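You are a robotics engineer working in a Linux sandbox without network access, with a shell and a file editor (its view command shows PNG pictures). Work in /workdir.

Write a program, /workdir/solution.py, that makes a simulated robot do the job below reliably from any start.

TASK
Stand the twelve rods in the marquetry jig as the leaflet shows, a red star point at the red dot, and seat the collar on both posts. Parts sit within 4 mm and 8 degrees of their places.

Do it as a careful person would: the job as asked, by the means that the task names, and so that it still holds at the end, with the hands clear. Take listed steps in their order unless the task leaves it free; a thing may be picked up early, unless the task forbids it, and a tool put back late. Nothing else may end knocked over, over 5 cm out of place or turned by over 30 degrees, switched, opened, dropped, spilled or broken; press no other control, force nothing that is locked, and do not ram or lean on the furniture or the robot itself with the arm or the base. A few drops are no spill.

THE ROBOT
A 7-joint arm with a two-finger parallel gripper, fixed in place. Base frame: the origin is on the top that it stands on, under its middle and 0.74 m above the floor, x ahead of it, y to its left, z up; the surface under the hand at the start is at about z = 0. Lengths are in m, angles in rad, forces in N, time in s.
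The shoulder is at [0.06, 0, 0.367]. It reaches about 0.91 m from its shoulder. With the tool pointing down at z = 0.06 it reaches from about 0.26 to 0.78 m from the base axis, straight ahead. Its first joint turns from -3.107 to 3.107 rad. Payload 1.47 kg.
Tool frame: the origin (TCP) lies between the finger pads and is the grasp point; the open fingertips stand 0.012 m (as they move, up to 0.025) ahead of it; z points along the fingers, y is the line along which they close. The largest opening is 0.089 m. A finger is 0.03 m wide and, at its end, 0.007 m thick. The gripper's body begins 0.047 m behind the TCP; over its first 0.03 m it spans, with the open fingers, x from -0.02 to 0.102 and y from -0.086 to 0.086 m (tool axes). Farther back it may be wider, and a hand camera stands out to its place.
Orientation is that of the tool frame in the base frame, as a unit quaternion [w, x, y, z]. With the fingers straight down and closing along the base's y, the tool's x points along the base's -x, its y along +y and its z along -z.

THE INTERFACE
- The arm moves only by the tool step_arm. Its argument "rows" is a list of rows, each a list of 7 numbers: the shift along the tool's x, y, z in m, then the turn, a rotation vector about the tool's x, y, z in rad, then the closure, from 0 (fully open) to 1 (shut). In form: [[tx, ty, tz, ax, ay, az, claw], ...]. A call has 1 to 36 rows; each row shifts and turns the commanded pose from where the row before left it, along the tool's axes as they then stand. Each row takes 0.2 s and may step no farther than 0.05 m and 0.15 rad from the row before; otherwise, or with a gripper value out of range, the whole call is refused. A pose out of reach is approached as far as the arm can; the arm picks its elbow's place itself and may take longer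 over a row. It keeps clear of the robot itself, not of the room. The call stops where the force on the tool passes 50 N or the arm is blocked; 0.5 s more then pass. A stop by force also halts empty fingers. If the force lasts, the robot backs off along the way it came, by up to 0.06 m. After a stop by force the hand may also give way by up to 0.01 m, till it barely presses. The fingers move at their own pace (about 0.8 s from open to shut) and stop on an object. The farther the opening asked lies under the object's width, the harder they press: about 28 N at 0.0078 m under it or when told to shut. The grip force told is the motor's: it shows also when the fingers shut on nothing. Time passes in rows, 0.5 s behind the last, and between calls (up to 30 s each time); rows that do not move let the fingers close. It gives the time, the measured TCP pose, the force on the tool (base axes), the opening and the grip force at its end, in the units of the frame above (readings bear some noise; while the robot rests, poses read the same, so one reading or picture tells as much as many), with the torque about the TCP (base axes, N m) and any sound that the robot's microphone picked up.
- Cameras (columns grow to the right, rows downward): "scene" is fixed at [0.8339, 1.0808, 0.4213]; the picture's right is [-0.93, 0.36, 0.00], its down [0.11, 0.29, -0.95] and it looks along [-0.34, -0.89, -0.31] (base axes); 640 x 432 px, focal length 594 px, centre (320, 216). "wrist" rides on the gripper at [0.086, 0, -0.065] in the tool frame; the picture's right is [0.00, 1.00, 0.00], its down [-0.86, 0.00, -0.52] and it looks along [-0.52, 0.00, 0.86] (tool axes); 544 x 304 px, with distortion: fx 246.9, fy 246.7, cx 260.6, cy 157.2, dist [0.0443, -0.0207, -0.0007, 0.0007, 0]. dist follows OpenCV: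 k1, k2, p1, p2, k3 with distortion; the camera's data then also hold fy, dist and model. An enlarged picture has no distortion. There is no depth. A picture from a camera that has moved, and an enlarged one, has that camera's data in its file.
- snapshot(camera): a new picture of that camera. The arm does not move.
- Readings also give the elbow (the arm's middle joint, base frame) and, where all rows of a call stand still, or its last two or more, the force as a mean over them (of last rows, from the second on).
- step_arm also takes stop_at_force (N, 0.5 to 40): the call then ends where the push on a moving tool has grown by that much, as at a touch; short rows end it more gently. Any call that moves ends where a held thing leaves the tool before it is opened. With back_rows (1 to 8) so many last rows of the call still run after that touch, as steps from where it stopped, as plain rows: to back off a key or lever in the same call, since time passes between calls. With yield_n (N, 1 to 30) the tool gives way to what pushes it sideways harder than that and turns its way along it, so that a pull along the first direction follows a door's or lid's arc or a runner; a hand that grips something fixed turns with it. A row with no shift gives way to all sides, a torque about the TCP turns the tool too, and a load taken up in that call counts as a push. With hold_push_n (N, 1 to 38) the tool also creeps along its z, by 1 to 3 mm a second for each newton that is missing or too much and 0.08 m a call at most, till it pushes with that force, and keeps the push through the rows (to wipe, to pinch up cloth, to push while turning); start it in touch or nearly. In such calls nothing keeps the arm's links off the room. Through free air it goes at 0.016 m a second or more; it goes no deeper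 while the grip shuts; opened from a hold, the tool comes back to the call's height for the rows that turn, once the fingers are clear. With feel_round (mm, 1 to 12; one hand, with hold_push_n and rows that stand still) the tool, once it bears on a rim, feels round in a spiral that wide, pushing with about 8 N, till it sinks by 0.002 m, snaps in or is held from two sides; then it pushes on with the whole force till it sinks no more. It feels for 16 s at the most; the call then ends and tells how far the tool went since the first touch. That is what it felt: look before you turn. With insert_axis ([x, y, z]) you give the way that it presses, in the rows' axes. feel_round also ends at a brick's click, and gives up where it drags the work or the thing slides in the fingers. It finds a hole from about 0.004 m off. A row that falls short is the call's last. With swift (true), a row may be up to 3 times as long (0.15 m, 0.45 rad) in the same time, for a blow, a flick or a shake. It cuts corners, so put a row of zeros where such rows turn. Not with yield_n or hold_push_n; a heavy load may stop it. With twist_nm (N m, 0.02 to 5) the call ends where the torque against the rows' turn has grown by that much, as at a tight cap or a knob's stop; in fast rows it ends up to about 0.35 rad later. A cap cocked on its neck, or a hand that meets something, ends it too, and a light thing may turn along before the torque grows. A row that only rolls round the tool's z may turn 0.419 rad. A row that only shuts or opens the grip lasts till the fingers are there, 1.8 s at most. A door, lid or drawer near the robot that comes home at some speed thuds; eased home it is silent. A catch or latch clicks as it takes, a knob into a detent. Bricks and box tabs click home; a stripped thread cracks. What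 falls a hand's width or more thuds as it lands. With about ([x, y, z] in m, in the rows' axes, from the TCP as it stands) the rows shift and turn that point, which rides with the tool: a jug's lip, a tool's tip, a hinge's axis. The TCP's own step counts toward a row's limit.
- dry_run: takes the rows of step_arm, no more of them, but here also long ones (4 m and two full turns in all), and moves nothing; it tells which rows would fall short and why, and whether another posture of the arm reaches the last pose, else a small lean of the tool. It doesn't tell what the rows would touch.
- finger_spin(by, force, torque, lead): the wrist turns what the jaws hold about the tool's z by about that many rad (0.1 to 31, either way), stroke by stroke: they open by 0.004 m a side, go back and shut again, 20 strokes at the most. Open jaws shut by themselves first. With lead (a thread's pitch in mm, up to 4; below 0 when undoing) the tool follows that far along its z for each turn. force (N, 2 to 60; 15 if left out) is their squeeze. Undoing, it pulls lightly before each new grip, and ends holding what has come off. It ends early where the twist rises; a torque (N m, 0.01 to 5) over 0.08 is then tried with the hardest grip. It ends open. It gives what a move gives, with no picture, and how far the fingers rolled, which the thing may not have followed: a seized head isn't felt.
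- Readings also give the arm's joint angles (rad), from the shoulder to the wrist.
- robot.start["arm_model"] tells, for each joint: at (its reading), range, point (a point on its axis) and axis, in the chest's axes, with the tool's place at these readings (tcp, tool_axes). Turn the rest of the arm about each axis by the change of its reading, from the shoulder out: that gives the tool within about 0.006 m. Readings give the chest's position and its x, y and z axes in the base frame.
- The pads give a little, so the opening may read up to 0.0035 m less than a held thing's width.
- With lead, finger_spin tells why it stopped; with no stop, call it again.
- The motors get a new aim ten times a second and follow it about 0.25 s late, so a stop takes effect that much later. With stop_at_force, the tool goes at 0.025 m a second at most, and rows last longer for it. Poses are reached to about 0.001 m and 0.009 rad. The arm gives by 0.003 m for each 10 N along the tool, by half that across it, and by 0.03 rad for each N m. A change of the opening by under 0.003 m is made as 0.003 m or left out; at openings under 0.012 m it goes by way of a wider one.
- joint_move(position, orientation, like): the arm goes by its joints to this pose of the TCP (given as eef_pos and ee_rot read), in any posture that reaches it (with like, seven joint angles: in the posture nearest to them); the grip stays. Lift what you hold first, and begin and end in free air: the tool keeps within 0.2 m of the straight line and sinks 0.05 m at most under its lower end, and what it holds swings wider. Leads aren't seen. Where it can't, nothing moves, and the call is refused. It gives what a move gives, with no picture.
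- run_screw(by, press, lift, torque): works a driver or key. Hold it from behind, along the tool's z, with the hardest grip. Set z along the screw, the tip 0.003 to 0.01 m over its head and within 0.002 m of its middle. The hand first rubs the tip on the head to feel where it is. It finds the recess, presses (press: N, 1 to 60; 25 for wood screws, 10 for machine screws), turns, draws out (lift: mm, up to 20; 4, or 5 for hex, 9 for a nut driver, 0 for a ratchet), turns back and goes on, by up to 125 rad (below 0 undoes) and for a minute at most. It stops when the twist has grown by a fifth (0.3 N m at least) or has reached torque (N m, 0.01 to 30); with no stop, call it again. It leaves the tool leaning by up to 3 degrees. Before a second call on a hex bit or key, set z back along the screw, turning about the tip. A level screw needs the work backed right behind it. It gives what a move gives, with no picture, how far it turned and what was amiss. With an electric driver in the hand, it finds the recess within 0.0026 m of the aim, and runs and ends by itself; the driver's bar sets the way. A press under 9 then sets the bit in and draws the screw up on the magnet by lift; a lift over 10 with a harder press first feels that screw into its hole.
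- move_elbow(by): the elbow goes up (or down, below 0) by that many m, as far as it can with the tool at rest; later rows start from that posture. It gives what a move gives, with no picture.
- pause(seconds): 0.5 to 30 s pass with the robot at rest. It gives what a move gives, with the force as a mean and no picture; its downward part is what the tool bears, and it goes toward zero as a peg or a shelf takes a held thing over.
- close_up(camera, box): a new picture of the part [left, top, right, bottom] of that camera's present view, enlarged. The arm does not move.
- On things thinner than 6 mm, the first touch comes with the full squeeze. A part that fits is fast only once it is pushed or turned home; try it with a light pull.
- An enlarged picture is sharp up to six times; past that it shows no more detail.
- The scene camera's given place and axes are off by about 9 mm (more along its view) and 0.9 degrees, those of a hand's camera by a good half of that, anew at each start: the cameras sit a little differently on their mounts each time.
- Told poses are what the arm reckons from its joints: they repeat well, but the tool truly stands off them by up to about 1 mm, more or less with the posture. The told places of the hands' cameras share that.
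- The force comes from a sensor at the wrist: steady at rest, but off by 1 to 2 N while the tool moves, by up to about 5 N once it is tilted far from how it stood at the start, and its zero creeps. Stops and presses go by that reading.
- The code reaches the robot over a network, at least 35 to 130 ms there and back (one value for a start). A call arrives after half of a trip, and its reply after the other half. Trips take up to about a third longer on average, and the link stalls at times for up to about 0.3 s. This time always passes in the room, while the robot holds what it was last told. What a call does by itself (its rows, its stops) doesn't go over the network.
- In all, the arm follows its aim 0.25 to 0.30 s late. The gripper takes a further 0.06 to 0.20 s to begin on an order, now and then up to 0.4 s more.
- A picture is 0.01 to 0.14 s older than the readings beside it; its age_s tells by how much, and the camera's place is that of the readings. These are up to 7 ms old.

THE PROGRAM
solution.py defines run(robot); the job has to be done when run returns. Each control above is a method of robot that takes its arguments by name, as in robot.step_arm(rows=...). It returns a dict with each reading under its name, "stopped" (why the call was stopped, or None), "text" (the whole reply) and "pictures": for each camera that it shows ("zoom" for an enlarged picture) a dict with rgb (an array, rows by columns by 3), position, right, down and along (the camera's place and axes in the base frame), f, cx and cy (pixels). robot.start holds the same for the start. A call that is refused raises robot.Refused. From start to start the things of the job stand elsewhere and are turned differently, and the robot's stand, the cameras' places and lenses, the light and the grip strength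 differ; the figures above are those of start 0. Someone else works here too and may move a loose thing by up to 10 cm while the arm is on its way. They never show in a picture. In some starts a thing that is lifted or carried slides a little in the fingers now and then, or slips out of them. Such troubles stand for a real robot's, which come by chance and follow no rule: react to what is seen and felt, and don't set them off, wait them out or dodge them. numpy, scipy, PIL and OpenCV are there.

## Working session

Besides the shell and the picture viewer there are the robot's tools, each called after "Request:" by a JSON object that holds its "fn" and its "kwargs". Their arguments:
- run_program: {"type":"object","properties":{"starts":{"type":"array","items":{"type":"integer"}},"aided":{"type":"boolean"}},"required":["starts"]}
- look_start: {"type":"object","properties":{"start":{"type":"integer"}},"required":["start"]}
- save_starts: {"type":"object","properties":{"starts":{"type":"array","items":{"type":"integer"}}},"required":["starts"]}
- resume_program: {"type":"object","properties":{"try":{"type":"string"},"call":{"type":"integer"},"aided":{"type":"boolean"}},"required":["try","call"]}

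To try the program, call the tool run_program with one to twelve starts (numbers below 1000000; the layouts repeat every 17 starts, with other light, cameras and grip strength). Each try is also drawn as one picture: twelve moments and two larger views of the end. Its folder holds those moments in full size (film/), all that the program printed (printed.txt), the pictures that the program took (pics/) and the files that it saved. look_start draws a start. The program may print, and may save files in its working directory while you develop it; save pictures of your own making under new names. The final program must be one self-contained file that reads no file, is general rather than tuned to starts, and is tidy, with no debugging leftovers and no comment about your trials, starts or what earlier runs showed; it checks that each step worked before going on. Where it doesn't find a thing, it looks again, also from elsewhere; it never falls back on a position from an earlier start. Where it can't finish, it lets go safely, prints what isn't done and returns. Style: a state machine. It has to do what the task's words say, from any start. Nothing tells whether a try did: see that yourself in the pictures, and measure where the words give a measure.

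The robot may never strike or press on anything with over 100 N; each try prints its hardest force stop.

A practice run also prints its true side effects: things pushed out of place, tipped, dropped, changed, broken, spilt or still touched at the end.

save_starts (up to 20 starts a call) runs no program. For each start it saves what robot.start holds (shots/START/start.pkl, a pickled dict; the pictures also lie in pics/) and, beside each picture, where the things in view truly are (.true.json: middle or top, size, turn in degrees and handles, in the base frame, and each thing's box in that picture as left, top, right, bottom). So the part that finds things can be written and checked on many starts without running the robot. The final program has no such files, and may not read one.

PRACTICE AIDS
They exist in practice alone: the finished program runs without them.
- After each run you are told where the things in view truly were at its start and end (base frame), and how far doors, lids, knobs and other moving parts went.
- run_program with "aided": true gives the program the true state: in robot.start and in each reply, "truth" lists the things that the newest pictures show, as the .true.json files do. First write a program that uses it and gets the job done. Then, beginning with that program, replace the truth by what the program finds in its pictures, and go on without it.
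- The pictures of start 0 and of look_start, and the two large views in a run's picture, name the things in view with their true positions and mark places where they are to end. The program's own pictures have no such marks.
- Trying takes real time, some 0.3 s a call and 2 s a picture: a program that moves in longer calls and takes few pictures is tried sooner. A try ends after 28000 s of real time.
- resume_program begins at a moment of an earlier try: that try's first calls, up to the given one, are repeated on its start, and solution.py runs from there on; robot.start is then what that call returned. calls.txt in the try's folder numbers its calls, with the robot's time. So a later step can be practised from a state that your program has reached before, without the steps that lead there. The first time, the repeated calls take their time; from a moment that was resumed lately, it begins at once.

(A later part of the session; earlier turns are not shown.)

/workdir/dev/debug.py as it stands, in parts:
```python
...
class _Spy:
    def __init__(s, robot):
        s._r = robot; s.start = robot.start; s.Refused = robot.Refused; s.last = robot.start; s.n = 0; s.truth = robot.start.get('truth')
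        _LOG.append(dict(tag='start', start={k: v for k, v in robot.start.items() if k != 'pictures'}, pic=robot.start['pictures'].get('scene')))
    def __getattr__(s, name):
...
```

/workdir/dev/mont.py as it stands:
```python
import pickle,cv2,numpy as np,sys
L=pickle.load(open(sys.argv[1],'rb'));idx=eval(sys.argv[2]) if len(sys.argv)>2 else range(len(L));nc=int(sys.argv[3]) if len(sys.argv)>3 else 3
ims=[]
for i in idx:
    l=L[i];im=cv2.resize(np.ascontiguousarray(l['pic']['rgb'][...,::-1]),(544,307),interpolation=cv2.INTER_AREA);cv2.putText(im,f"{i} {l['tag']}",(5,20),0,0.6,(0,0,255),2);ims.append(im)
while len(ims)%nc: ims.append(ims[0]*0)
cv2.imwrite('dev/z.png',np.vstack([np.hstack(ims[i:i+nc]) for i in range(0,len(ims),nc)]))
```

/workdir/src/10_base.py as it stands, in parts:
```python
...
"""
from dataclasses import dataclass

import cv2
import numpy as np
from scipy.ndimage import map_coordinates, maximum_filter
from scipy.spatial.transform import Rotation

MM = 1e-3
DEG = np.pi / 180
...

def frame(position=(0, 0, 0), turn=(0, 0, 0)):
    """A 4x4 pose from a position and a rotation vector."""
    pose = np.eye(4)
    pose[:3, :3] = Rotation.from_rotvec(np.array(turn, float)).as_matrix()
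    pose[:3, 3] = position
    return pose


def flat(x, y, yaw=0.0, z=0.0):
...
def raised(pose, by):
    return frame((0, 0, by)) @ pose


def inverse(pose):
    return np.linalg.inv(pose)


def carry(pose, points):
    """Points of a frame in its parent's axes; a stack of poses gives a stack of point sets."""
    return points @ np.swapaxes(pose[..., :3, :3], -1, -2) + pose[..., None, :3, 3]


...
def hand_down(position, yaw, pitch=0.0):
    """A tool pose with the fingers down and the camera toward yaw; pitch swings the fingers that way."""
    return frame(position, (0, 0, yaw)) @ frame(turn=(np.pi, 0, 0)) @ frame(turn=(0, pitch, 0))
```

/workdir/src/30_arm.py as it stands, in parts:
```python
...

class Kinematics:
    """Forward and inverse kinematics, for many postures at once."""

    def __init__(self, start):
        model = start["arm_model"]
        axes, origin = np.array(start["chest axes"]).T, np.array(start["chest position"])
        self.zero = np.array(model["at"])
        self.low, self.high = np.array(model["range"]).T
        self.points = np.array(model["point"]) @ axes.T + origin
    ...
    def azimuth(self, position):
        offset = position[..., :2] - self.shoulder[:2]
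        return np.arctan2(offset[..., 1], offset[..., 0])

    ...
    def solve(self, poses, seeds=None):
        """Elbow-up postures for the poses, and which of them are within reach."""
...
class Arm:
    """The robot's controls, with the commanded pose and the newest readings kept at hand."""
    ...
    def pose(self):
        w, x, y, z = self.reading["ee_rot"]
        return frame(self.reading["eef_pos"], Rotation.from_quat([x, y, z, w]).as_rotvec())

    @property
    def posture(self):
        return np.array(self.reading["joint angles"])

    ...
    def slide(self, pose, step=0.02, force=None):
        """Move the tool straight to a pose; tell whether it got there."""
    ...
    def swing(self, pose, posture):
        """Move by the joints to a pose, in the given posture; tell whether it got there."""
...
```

```bash
cd /workdir; python3 - <<'E'
import re
s=open('src/10_base.py').read()
s=s.replace("from scipy.ndimage import map_coordinates, maximum_filter\n","from scipy.ndimage import map_coordinates\nfrom scipy.spatial import ConvexHull\n")
s=s.replace("from dataclasses import dataclass\n","from dataclasses import dataclass\nfrom functools import cached_property\n")
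s=s.replace('''def frame(position=(0, 0, 0), turn=(0, 0, 0)):
    """A 4x4 pose from a position and a rotation vector."""
    pose = np.eye(4)
    pose[:3, :3] = Rotation.from_rotvec(np.array(turn, float)).as_matrix()
    pose[:3, 3] = position
    return pose
''','''def frame(position=(0, 0, 0), turn=(0, 0, 0)):
    """A 4x4 pose from a position and a rotation vector; stacks of them give a stack of poses."""
    position, turn = np.broadcast_arrays(np.array(position, float), np.array(turn, float))
    pose = np.tile(np.eye(4), (*turn.shape[:-1], 1, 1))
    pose[..., :3, :3] = Rotation.from_rotvec(turn.copy()).as_matrix()
    pose[..., :3, 3] = position
    return pose
''')
s=s.replace('''def carry(pose, points):''','''def nudged(pose, change):
    """The pose shifted and turned about its own origin, both in its parent's axes."""
    result = frame(turn=change[..., 3:]) @ pose
    result[..., :3, 3] = pose[:3, 3] + change[..., :3]
    return result


def carry(pose, points):''')
open('src/10_base.py','w').write(s)
E
cat > src/20_shapes.py <<'E'
# ---------------------------------------------------------------- shapes

class Shape:
    """A body made of convex blocks, with points on the edges that show in a picture."""

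    def __init__(self, blocks, lines=(), spacing=4 * MM):
        self.blocks = [np.array(block, float) for block in blocks]
        self.corners = np.vstack(self.blocks)
        self.lines = lines
        self.spacing = spacing

    @cached_property
    def planes(self):
        return [np.unique(ConvexHull(block).equations.round(6), axis=0) for block in self.blocks]

    @cached_property
    def edges(self):
        """Points along the lines, and the same points moved a little farther along them."""
        points, ahead = [], []
        for start, end in self.lines:
            length = np.linalg.norm(end - start)
            count = int(np.clip(length / self.spacing, 1, 14))
            points.append(start + np.outer((np.arange(count) + 1) / (count + 1), end - start))
            ahead.append(points[-1] + 0.1 * MM * (end - start) / length)
        return np.vstack(points), np.vstack(ahead)

    @cached_property
    def skin(self):
        """Points all over the surface."""
        points = [self.corners]
        for block in self.blocks:
            for a, b, c in block[ConvexHull(block).simplices]:
                count = int(np.linalg.norm([b - a, c - b, a - c], axis=1).max() / self.spacing) + 1
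                u, v = np.tril_indices(count + 1)
                points.append(a + np.outer(u / count, b - a) + np.outer(v / count, c - b))
        points = np.vstack(points)
        return points[np.unique(np.round(points / self.spacing), axis=0, return_index=True)[1]]

    def hides(self, points, eye, margin):
        """Which points the body, grown by the margin, hides from the eye (all in its own frame)."""
        hidden = np.zeros(len(points), bool)
        for planes in self.planes:
            room = margin - planes[:, 3] - points @ planes[:, :3].T
            rate = (eye - points) @ planes[:, :3].T + 1e-12
            enter = np.where(rate < 0, room / rate, 0).max(1)
            leave = np.where(rate > 0, room / rate, 1).min(1)
            hidden |= enter < leave
        return hidden


def level(outline, z):
    """An outline given in mm, laid at a height given in mm."""
    return np.c_[outline, np.full(len(outline), z)] * MM


def prism(outline, low, high):
    return np.vstack([level(outline, low), level(outline, high)])


def loop(outline, z):
    points = level(outline, z)
    return list(zip(points, np.roll(points, -1, 0)))


def circle(x, y, radius, count=12):
    angles = np.arange(count) * 2 * np.pi / count
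    return np.c_[x + radius * np.cos(angles), y + radius * np.sin(angles)]


def hexagon(apothem):
    return circle(0, 0, apothem / np.cos(30 * DEG), 6)


def oblong(left, right, near, far):
    return np.array([[left, near], [right, near], [right, far], [left, far]], float)


def wall(inner, outer, low, high):
    inside, outside = hexagon(inner), hexagon(outer)
    return [prism(np.array([inside[k - 1], inside[k], outside[k], outside[k - 1]]), low, high) for k in range(6)]


ROD_WIDTH, ROD_LENGTH = 23.66 * MM, 50 * MM
JIG_FLOOR, COLLAR_SEAT = 12 * MM, 38 * MM
TAB_WIDTH, TAB_PLACE = 24 * MM, 85 * MM
RHOMBUS = np.array([[22.9, -0.45], [22.9, 0.45], [0, 13.65], [-22.9, 0.45], [-22.9, -0.45], [0, -13.65]])
PLATE = oblong(-104.5, 104.5, -74.7, 74.7)
TABS = [oblong(64, 99.7, -12, 12), oblong(-99.7, -64, -12, 12)]
DOTS = np.array([[0, 57.2, 28.1], [0, 69.45, 12.4]])

ROD = Shape(
    [prism(RHOMBUS, -23.8, 23.8)],
    [line for z in (-23.8, 23.8) for line in loop(RHOMBUS, z) if np.linalg.norm(line[1] - line[0]) > 5 * MM]
    + list(zip(level(RHOMBUS, -23.8), level(RHOMBUS, 23.8))),
    spacing=3 * MM)
JIG = Shape(
    [prism(PLATE, 0, 11), *wall(48.75, 63.7, 12, 26), *wall(50.4, 63.7, 26, 28)]
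    + [prism(circle(x, 0, radius), 12, top) for x in (-84, 84) for radius, top in ((8, 38), (4, 55))],
    loop(PLATE, 11) + loop(hexagon(48.75), 12) + loop(hexagon(48.75), 26) + loop(hexagon(63.7), 28)
    + [line for x in (-84, 84) for line in loop(circle(x, 0, 8.25), 38)]
    + [line for x in (-91.8, 91.8) for y in (-62, 62) for line in loop(circle(x, y, 3.2, 8), 12.3)]
    + [line for x, y, z in DOTS for line in loop(circle(x, y, 5.05), z)])
COLLAR = Shape(
    wall(49, 57.9, 3, 13) + wall(52, 57.9, 0, 3) + [prism(tab, 0, 12.5) for tab in TABS],
    loop(hexagon(49), 13) + loop(hexagon(49), 3) + loop(hexagon(57.9), 13) + loop(hexagon(57.9), 0)
    + [line for tab in TABS for z in (0, 12.5) for line in loop(tab, z)])
LEAFLET = Shape(
    [np.array([[x, y, z] for x in (-0.21, 0.21) for y, z in ((-0.096, 0), (0.096, 0), (0.052, 0.265))])],
    spacing=12 * MM)
STAND = Shape(
    [prism(oblong(-138, 138, -135, 215), 70, 100), prism(circle(0, 0, 128), 0, 70),
     prism(circle(-100, 170, 28), 100, 900), prism(circle(60, 0, 68), 100, 400)],
    spacing=12 * MM)

ROD_TURNS = frame(turn=np.pi * np.array([[0, 0, 0], [0, 0, 1], [1, 0, 0], [0, 1, 0]]))
COLLAR_TURNS = ROD_TURNS[:2]


def tip_ahead(gap):
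    """How far the fingertips stand ahead of the TCP."""
    return np.interp(gap / MM, [0, 24, 31, 44, 62, 89], [24.4, 25.2, 25.2, 23.8, 20.8, 12.5]) * MM


def hand_boxes(gap):
    """The hand's half on the tool's +y side, as boxes (x, x, y, y, z, z in mm)."""
    pad, tip = gap / 2 / MM, tip_ahead(gap) / MM
    return np.array([
        [-15, 15, pad, pad + 7, tip - 11, tip],
        [-15, 15, pad, pad + 14, tip - 45, tip - 11],
        [-18, 18, pad, pad + 32, tip - 60, tip - 40],
        [-20, 20, 0, min(pad + 50, 87), -95, tip - 58],
        [-38, 38, 0, 52, -170, -47],
        [0, 108, 0, 48, -90, -47],
        [-57, 0, 0, 35, -127, -80]])


def fingers(gap):
    return Shape([prism(oblong(x0, x1, side * y0, side * y1), z0, z1)
                  for x0, x1, y0, y1, z0, z1 in hand_boxes(gap)[:3] for side in (-1, 1)])


E
sed -i 's/^class Kinematics:/FULL_GAP = 0.089\nSTRETCHED = 0.55\n\n\nclass Kinematics:/' src/30_arm.py
cat > dev/e8.py <<'E'
def run(robot):
    arm = Arm(robot); kin = arm.kinematics
    p = arm.pose[:3, 3].copy(); p[2] = 0.52
    arm.slide(raised(arm.pose, 0.40 - arm.pose[2, 3]), step=0.04)
    az = kin.azimuth(p); sign = np.sign(arm.posture[6])
    for s in (2.4, 0.8, -0.8, -2.4):
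        pose = hand_down(p, az - s * sign); q, ok = kin.solve(pose)
        arm.swing(pose, q[0])
        robot.close_up(camera='wrist', box=[0, 0, 544, 304])
    print(np.round(arm.posture, 2))
E
cat src/*.py dev/e8.py dev/debug.py > solution.py; python3 -c "
import solution as s
for k in ('ROD','JIG','COLLAR','LEAFLET','STAND'):
    o=getattr(s,k);print(k,len(o.skin),len(o.edges[0]) if o.lines else 0)"
```

```text
ROD 790 148
JIG 6154 388
COLLAR 1329 448
LEAFLET 2882 0
STAND 4858 0
```

Request:
{"fn": "run_program", "kwargs": {"starts": [2,5,6,9], "aided": true}}

```text
start 2: the program ran to its end; ended at 10 s after 9 calls; force stops 0; side effects: none; picture: runs/010_start2/film.png
truly, at the start (base frame, m): red marquetry rod middle [0.594, -0.286, 0.025], turned 75.0 degrees; yellow marquetry rod middle [0.177, -0.172, 0.025], turned -162.0 degrees; red marquetry rod middle [0.679, -0.33, 0.025], turned -70.0 degrees; yellow marquetry rod middle [0.881, -0.172, 0.025], turned 136.0 degrees; red marquetry rod middle [0.254, -0.296, 0.025], turned -74.0 degrees; yellow marquetry rod middle [0.093, -0.225, 0.025], turned 151.0 degrees; brown marquetry rod middle [0.672, -0.249, 0.025], turned -24.0 degrees; brown marquetry rod middle [0.474, -0.394, 0.025], turned 12.0 degrees; brown marquetry rod middle [0.756, -0.345, 0.025], turned -11.0 degrees; brown marquetry rod middle [0.314, -0.108, 0.025], turned -43.0 degrees; brown marquetry rod middle [0.222, -0.103, 0.025], turned -144.0 degrees; brown marquetry rod middle [0.184, -0.322, 0.025], turned -172.0 degrees; clamping collar middle [0.152, -0.457, 0.007], turned 153.0 degrees; leaflet middle [0.519, -0.542, 0.133], turned 180.0 degrees
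truly, at the end (base frame, m): red marquetry rod middle [0.594, -0.286, 0.025], turned 75.0 degrees; yellow marquetry rod middle [0.177, -0.172, 0.025], turned -162.0 degrees; red marquetry rod middle [0.679, -0.33, 0.025], turned -70.0 degrees; yellow marquetry rod middle [0.881, -0.172, 0.025], turned 136.0 degrees; red marquetry rod middle [0.254, -0.296, 0.025], turned -74.0 degrees; yellow marquetry rod middle [0.093, -0.225, 0.025], turned 151.0 degrees; brown marquetry rod middle [0.672, -0.249, 0.025], turned -24.0 degrees; brown marquetry rod middle [0.474, -0.394, 0.025], turned 12.0 degrees; brown marquetry rod middle [0.756, -0.345, 0.025], turned -11.0 degrees; brown marquetry rod middle [0.314, -0.108, 0.025], turned -43.0 degrees; brown marquetry rod middle [0.222, -0.103, 0.025], turned -144.0 degrees; brown marquetry rod middle [0.184, -0.322, 0.025], turned -172.0 degrees; clamping collar middle [0.152, -0.457, 0.007], turned 153.0 degrees
[-0.93 -0.33 -0.06  1.82 -0.02  1.65 -2.38]
real 7 s, cpu 0 s

start 5: the program ran to its end; ended at 11 s after 9 calls; force stops 0; side effects: none; picture: runs/010_start5/film.png
truly, at the start (base frame, m): red marquetry rod middle [0.245, 0.531, 0.025], turned 168.0 degrees; yellow marquetry rod middle [0.174, 0.109, 0.025], turned -83.0 degrees; red marquetry rod middle [0.268, 0.619, 0.025], turned 83.0 degrees; yellow marquetry rod middle [0.173, 0.668, 0.025], turned -122.0 degrees; red marquetry rod middle [0.24, 0.217, 0.025], turned -50.0 degrees; yellow marquetry rod middle [0.284, 0.077, 0.025], turned -139.0 degrees; brown marquetry rod middle [0.124, 0.524, 0.025], turned -122.0 degrees; brown marquetry rod middle [0.313, 0.548, 0.025], turned 70.0 degrees; brown marquetry rod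 middle [0.358, 0.726, 0.025], turned -147.0 degrees; brown marquetry rod middle [0.101, 0.356, 0.025], turned 121.0 degrees; brown marquetry rod middle [0.335, 0.172, 0.025], turned -79.0 degrees; clamping collar middle [0.489, 0.073, 0.007], turned -100.0 degrees
truly, at the end (base frame, m): red marquetry rod middle [0.245, 0.531, 0.025], turned 168.0 degrees; yellow marquetry rod middle [0.174, 0.109, 0.025], turned -83.0 degrees; red marquetry rod middle [0.268, 0.619, 0.025], turned 83.0 degrees; yellow marquetry rod middle [0.173, 0.668, 0.025], turned -122.0 degrees; red marquetry rod middle [0.24, 0.217, 0.025], turned -50.0 degrees; yellow marquetry rod middle [0.284, 0.077, 0.025], turned -139.0 degrees; brown marquetry rod middle [0.124, 0.524, 0.025], turned -122.0 degrees; brown marquetry rod middle [0.313, 0.548, 0.025], turned 70.0 degrees; brown marquetry rod middle [0.358, 0.726, 0.025], turned -147.0 degrees; brown marquetry rod middle [0.101, 0.356, 0.025], turned 121.0 degrees; brown marquetry rod middle [0.335, 0.172, 0.025], turned -79.0 degrees; clamping collar middle [0.489, 0.073, 0.007], turned -100.0 degrees
[ 1.58  0.03  0.26  1.45 -0.01  1.66  2.4 ]
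real 7 s, cpu 0 s

start 6: the program ran to its end; ended at 10 s after 9 calls; force stops 0; side effects: none; picture: runs/010_start6/film.png
truly, at the start (base frame, m): red marquetry rod middle [0.361, -0.309, 0.025], turned 97.0 degrees; yellow marquetry rod middle [0.731, -0.279, 0.025], turned -153.0 degrees; red marquetry rod middle [0.357, -0.168, 0.025], turned -126.0 degrees; yellow marquetry rod middle [0.296, -0.324, 0.025], turned -160.0 degrees; red marquetry rod middle [0.68, -0.167, 0.025], turned 46.0 degrees; yellow marquetry rod middle [0.854, -0.241, 0.025], turned -40.0 degrees; brown marquetry rod middle [0.286, -0.266, 0.025], turned -172.0 degrees; brown marquetry rod middle [0.381, -0.05, 0.025], turned 177.0 degrees; brown marquetry rod middle [0.239, -0.072, 0.025], turned -49.0 degrees; brown marquetry rod middle [0.642, -0.33, 0.025], turned -87.0 degrees; brown marquetry rod middle [0.816, -0.345, 0.025], turned 41.0 degrees; brown marquetry rod middle [0.752, -0.16, 0.025], turned -25.0 degrees; clamping collar middle [0.764, -0.031, 0.007], turned 9.0 degrees
truly, at the end (base frame, m): red marquetry rod middle [0.361, -0.309, 0.025], turned 97.0 degrees; yellow marquetry rod middle [0.731, -0.279, 0.025], turned -153.0 degrees; red marquetry rod middle [0.357, -0.168, 0.025], turned -126.0 degrees; yellow marquetry rod middle [0.296, -0.324, 0.025], turned -160.0 degrees; red marquetry rod middle [0.68, -0.167, 0.025], turned 46.0 degrees; yellow marquetry rod middle [0.854, -0.241, 0.025], turned -40.0 degrees; brown marquetry rod middle [0.286, -0.266, 0.025], turned -172.0 degrees; brown marquetry rod middle [0.381, -0.05, 0.025], turned 177.0 degrees; brown marquetry rod middle [0.239, -0.072, 0.025], turned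 -49.0 degrees; brown marquetry rod middle [0.642, -0.33, 0.025], turned -87.0 degrees; brown marquetry rod middle [0.816, -0.345, 0.025], turned 41.0 degrees; brown marquetry rod middle [0.752, -0.16, 0.025], turned -25.0 degrees; clamping collar middle [0.764, -0.031, 0.007], turned 9.0 degrees
[-1.02 -0.18 -0.11  1.68 -0.02  1.64 -2.38]
real 7 s, cpu 0 s

start 9: the program ran to its end; ended at 12 s after 9 calls; force stops 0; side effects: none; picture: runs/010_start9/film.png
truly, at the start (base frame, m): red marquetry rod middle [0.49, 0.347, 0.025], turned 172.0 degrees; yellow marquetry rod middle [0.264, 0.115, 0.025], turned -116.0 degrees; red marquetry rod middle [0.59, 0.351, 0.025], turned -61.0 degrees; yellow marquetry rod middle [0.721, 0.485, 0.025], turned -180.0 degrees; red marquetry rod middle [0.446, 0.052, 0.025], turned 17.0 degrees; yellow marquetry rod middle [0.184, -0.017, 0.025], turned -148.0 degrees; brown marquetry rod middle [0.416, 0.443, 0.025], turned 7.0 degrees; brown marquetry rod middle [0.667, 0.192, 0.025], turned 11.0 degrees; brown marquetry rod middle [0.643, 0.412, 0.025], turned -19.0 degrees; brown marquetry rod middle [0.344, 0.094, 0.025], turned 46.0 degrees; brown marquetry rod middle [0.166, 0.174, 0.025], turned -97.0 degrees; brown marquetry rod middle [0.315, -0.057, 0.025], turned -113.0 degrees; clamping collar middle [0.393, -0.225, 0.007], turned -47.0 degrees; leaflet middle [0.671, -0.036, 0.133], turned -135.0 degrees
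truly, at the end (base frame, m): red marquetry rod middle [0.49, 0.347, 0.025], turned 172.0 degrees; yellow marquetry rod middle [0.264, 0.115, 0.025], turned -116.0 degrees; red marquetry rod middle [0.59, 0.351, 0.025], turned -61.0 degrees; yellow marquetry rod middle [0.721, 0.485, 0.025], turned -180.0 degrees; red marquetry rod middle [0.446, 0.052, 0.025], turned 17.0 degrees; yellow marquetry rod middle [0.184, -0.017, 0.025], turned -148.0 degrees; brown marquetry rod middle [0.416, 0.443, 0.025], turned 7.0 degrees; brown marquetry rod middle [0.667, 0.192, 0.025], turned 11.0 degrees; brown marquetry rod middle [0.643, 0.412, 0.025], turned -19.0 degrees; brown marquetry rod middle [0.344, 0.094, 0.025], turned 46.0 degrees; brown marquetry rod middle [0.166, 0.174, 0.025], turned -97.0 degrees; brown marquetry rod middle [0.315, -0.057, 0.025], turned -113.0 degrees; clamping collar middle [0.393, -0.225, 0.007], turned -47.0 degrees
[ 0.03 -0.21  0.05  1.7   0.01  1.64  2.39]
real 8 s, cpu 0 s
```

```bash
cd /workdir; for s in 2 5 6 9; do python3 dev/mont.py runs/010_start$s/log.pkl "[1,2,3,4]" 4; cp dev/z.png dev/z$s.png; done; python3 -c "
import cv2,numpy as np
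cv2.imwrite('dev/z.png',cv2.resize(np.vstack([cv2.imread(f'dev/z{s}.png') for s in (2,5,6,9)]),None,fx=.8,fy=.8,interpolation=cv2.INTER_AREA))"; rm dev/z5.png dev/z6.png dev/z9.png
```

```text
(no output)
```

View /workdir/dev/z.png

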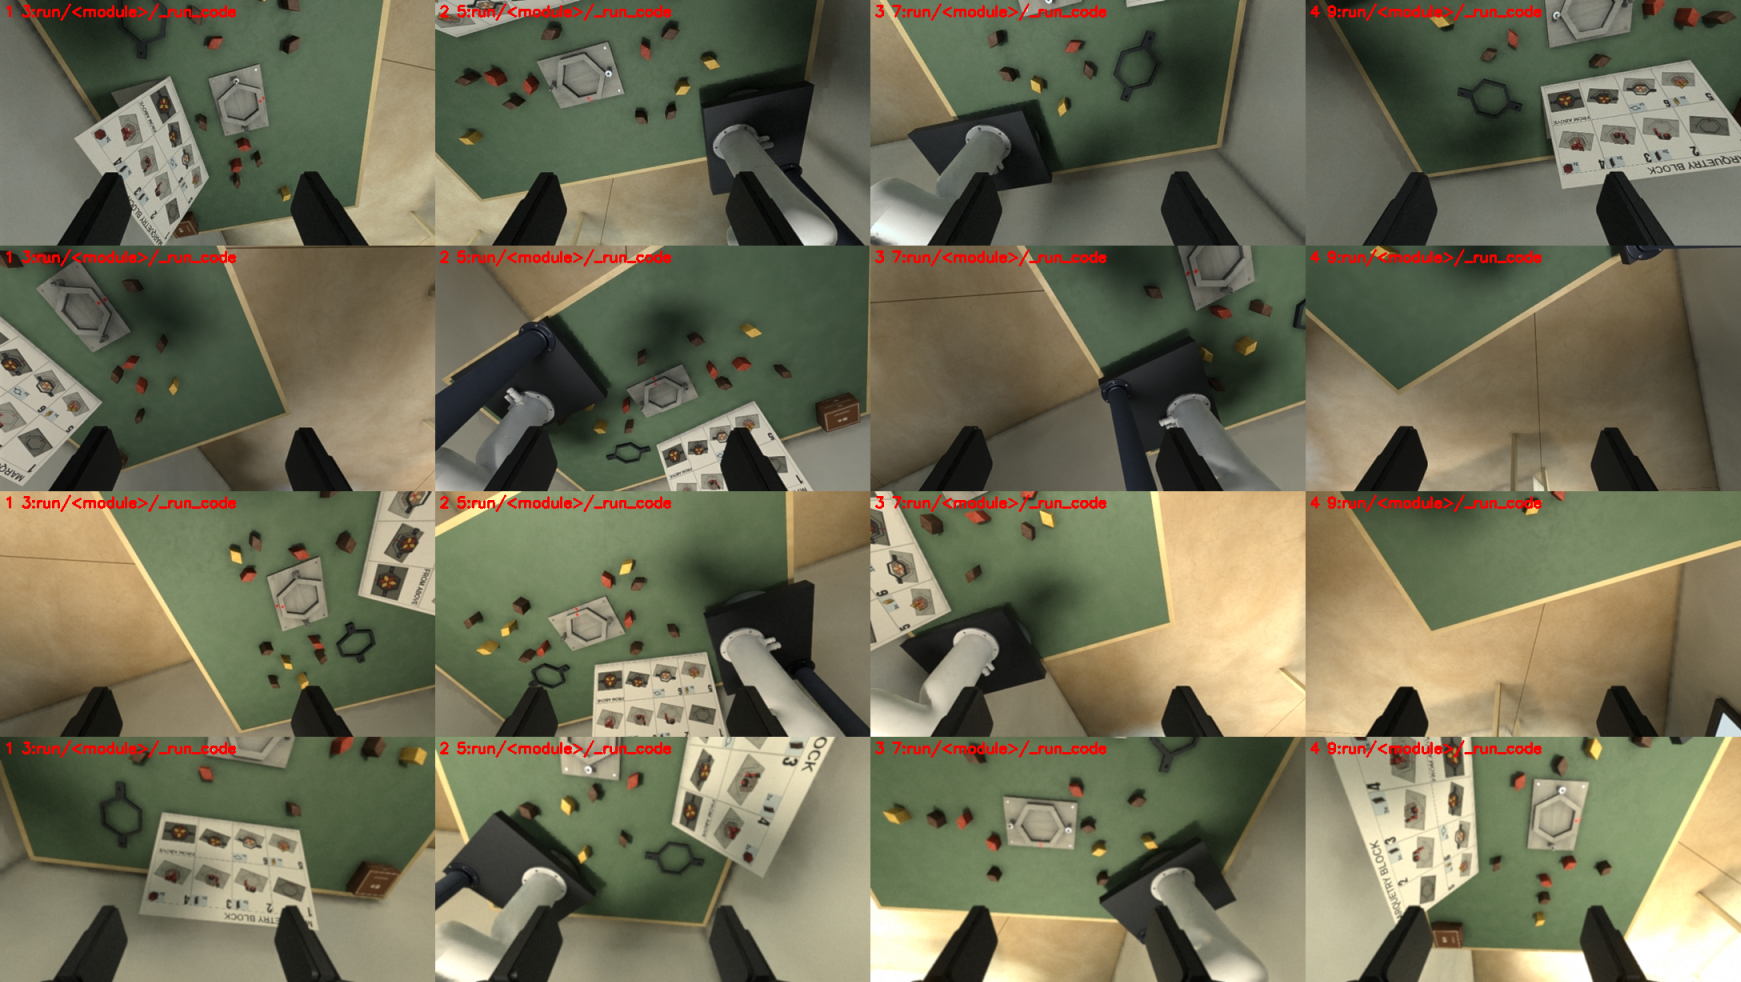

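```bash
cd /workdir; cat > src/40_views.py <<'E'
# ---------------------------------------------------------------- pictures

GREEN, GREY, BLACK, BROWN, RED, YELLOW, UNSEEN = range(7)
COLOUR_NAMES = {BROWN: "brown", RED: "red", YELLOW: "yellow"}

# Log red/green, log blue/green and weighted log brightness, each less that of the mat.
SWATCHES = [
    (GREEN, (0.00, 0.00, 0.00)), (GREEN, (0.02, 0.03, -0.15)),
    (GREY, (0.19, 0.19, 0.06)), (BLACK, (0.17, 0.24, -0.17)),
    (BROWN, (0.45, 0.04, -0.10)), (RED, (1.00, -0.08, -0.05)), (YELLOW, (0.37, -0.45, 0.06))]
BRIGHTNESS_WEIGHT = 0.15


class Camera:
    """The hand camera, with what is known of its mount and of the light."""

    def __init__(self, arm):
        self.arm = arm
        self.mount = np.eye(4)
        self.mat = None

    def told_pose(self, picture):
        axes = np.array([picture["right"], picture["down"], picture["along"]]).T
        return frame(picture["position"], Rotation.from_matrix(axes).as_rotvec())

    @cached_property
    def on_tool(self):
        start = self.arm.robot.start
        return inverse(tool_pose(start)) @ self.told_pose(start["pictures"]["wrist"])

    def look(self, points=None):
        """A picture of the whole view, or enlarged to the part that holds the points."""
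        lens = self.arm.robot.start["pictures"]["wrist"]
        size = np.array(lens["rgb"].shape[1::-1])
        middle, share = size / 2, 1.0
        if points is not None:
            local = carry(inverse(self.arm.pose @ self.on_tool @ self.mount), points)
            pixels = lens["f"] * local[:, :2] / np.maximum(local[:, 2:], 0.02) + (lens["cx"], lens["cy"])
            low, high = np.clip([pixels.min(0) - 8, pixels.max(0) + 8], 0, size)
            share = np.clip(np.max((high - low) / size), 0.2, 1)
            middle = np.clip((low + high) / 2, share * size / 2, size - share * size / 2)
        box = np.r_[middle - share * size / 2, middle + share * size / 2].round().astype(int)
        picture = self.arm.robot.close_up(camera="wrist", box=box.tolist())["pictures"]["zoom"]
        return View(self, picture, self.arm.pose, self.arm.gap)

    def learn_light(self, views):
        """Take the colour of the mat from the table under the hand."""
        spots = np.c_[np.mgrid[-0.2:0.2:40j, -0.2:0.2:40j].reshape(2, -1).T + views[0].tool[:2, 3], np.zeros(1600)]
        tints = np.vstack([view.sample(view.tints, spots, np.nan) for view in views])
        self.mat = np.nanmedian(tints[tints[:, 0] < np.nanpercentile(tints[:, 0], 50)], axis=0)
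        self.mat = np.median(tints[np.linalg.norm(tints - self.mat, axis=1) < 0.15], axis=0)


class View:
    """One picture of the hand camera."""

    def __init__(self, camera, picture, tool, gap):
        self.camera, self.tool, self.fingers = camera, tool, fingers(gap)
        self.rgb = picture["rgb"].astype(np.float32)
        self.told = camera.told_pose(picture)
        self.focal = picture["f"]
        self.centre = np.array([picture["cx"], picture["cy"]]) - 0.5
        self.size = np.array(self.rgb.shape[1::-1])

    @property
    def pose(self):
        return self.told @ self.camera.mount

    def project(self, points, pose=None):
        local = carry(inverse(self.pose if pose is None else pose), points)
        return self.focal * local[..., :2] / np.maximum(local[..., 2:], 1 * MM) + self.centre

    def holds(self, pixels, border=0):
        return np.all((pixels >= border) & (pixels <= self.size - 1 - border), axis=-1)

    def sample(self, image, points, outside):
        pixels = self.project(points)
        seen = self.holds(pixels)
        values = np.full(points.shape[:-1] + image.shape[2:], outside, image.dtype)
        columns, rows = pixels[seen].round().astype(int).T
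        values[seen] = image[rows, columns]
        return values

    def cover(self, shape, pose, grow=0.0):
        """The pixels that a body covers, widened by a length at the body's distance."""
        mask = np.zeros(self.rgb.shape[:2], np.uint8)
        for block in shape.blocks:
            points = carry(pose, block)
            depth = carry(inverse(self.pose), points)[:, 2]
            if depth.max() > 0.02:
                outline = cv2.convexHull(np.clip(self.project(points), -2e4, 2e4).round().astype(np.int32))
                cv2.fillConvexPoly(mask, outline, 1)
                cv2.polylines(mask, [outline], True, 1, 1 + int(2 * grow * self.focal / np.abs(depth).mean()))
        return mask > 0

    @cached_property
    def tints(self):
        red, green, blue = np.log(cv2.GaussianBlur(self.rgb, (0, 0), 0.9) + 4).transpose(2, 0, 1)
        return np.dstack([red - green, blue - green, BRIGHTNESS_WEIGHT * green])

    @cached_property
    def labels(self):
        distances = [np.square(self.tints - self.camera.mat - swatch).sum(2) for _, swatch in SWATCHES]
        labels = np.array([label for label, _ in SWATCHES], np.uint8)[np.argmin(distances, axis=0)]
        labels[self.cover(self.fingers, self.tool, 5 * MM)] = UNSEEN
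        return labels

    @cached_property
    def smooth(self):
        return cv2.GaussianBlur(np.sqrt(self.rgb), (0, 0), 0.7)


E
python3 - <<'E'
s=open('/workdir/src/30_arm.py').read()
s=s.replace('''        w, x, y, z = self.reading["ee_rot"]
        return frame(self.reading["eef_pos"], Rotation.from_quat([x, y, z, w]).as_rotvec())
''','''        return tool_pose(self.reading)
''')
s=s.replace('''class Kinematics:''','''def tool_pose(reading):
    w, x, y, z = reading["ee_rot"]
    return frame(reading["eef_pos"], Rotation.from_quat([x, y, z, w]).as_rotvec())


class Kinematics:''')
open('/workdir/src/30_arm.py','w').write(s)
E
cat > dev/off.py <<'E'
"""offline helpers: load a log and rebuild views"""
import pickle,glob,sys,time,types,numpy as np,cv2
np.set_printoptions(precision=3,suppress=True,linewidth=170)
src=''.join(open(f).read() for f in sorted(glob.glob('/workdir/src/*.py')))
open('/workdir/dev/_s.py','w').write(src)
sys.path.insert(0,'/workdir/dev')
from _s import *
class Log:
    def __init__(s,path):
        s.path=path
        s.L=pickle.load(open(path+'/log.pkl','rb'));st=dict(s.L[0]['start'])
        st['pictures']={'wrist':s.L[0].get('wrist') or pickle.load(open('/workdir/shots/0/start.pkl','rb'))['pictures']['wrist']}
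        s.robot=types.SimpleNamespace(start=st);s.arm=Arm(s.robot);s.cam=Camera(s.arm)
    def view(s,i):
        l=s.L[i];return View(s.cam,l['pic'],tool_pose(l['last']),l['last']['finger_gap'])
    def truth(s,idx):
        out={}
        for i in idx:
            for t in s.L[i]['truth'] or []: out[(t['name'],tuple(t['centre']))]=t
        return list(out.values())
PAL=np.array([[60,140,60],[200,200,200],[0,0,0],[20,70,130],[0,0,255],[0,230,255],[255,0,255],[255,128,0]],np.uint8)
def tile(ims,nc,path='/workdir/dev/z.png',k=1):
    ims=[cv2.resize(i,(544,307)) if i.shape[:2]!=(307,544) else i for i in ims]
    while len(ims)%nc: ims.append(ims[0]*0)
    cv2.imwrite(path,cv2.resize(np.vstack([np.hstack(ims[i:i+nc]) for i in range(0,len(ims),nc)]),None,fx=k,fy=k,interpolation=cv2.INTER_AREA))
def bgr(v): return np.ascontiguousarray(v.rgb[...,::-1].astype(np.uint8))
def draw(im,v,shape,pose,col=(255,0,0)):
    for b in shape.blocks:
        cv2.polylines(im,[cv2.convexHull((np.clip(v.project(carry(pose,b)),-2e3,2e3)*8).round().astype(np.int32))],True,col,1,cv2.LINE_AA,3)
    return im
E
sed -i "s/pic=robot.start\['pictures'\].get('scene'))/pic=robot.start['pictures'].get('scene'), wrist=robot.start['pictures'].get('wrist'))/" dev/debug.py
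cat > dev/t1.py <<'E'
from off import *
ims=[]
for s,pick in((2,1),(5,1),(6,1),(9,3)):
    g=Log(f'runs/010_start{s}');V=[g.view(i) for i in range(1,5)];g.cam.learn_light(V);print(g.cam.mat)
    ims+=[bgr(V[pick]),PAL[V[pick].labels],PAL[V[0].labels]]
tile(ims,3)
E
python3 dev/t1.py
```

```text
[-0.195 -0.249  0.692]
[-0.201 -0.245  0.675]
[-0.13  -0.304  0.732]
[-0.142 -0.33   0.721]
```

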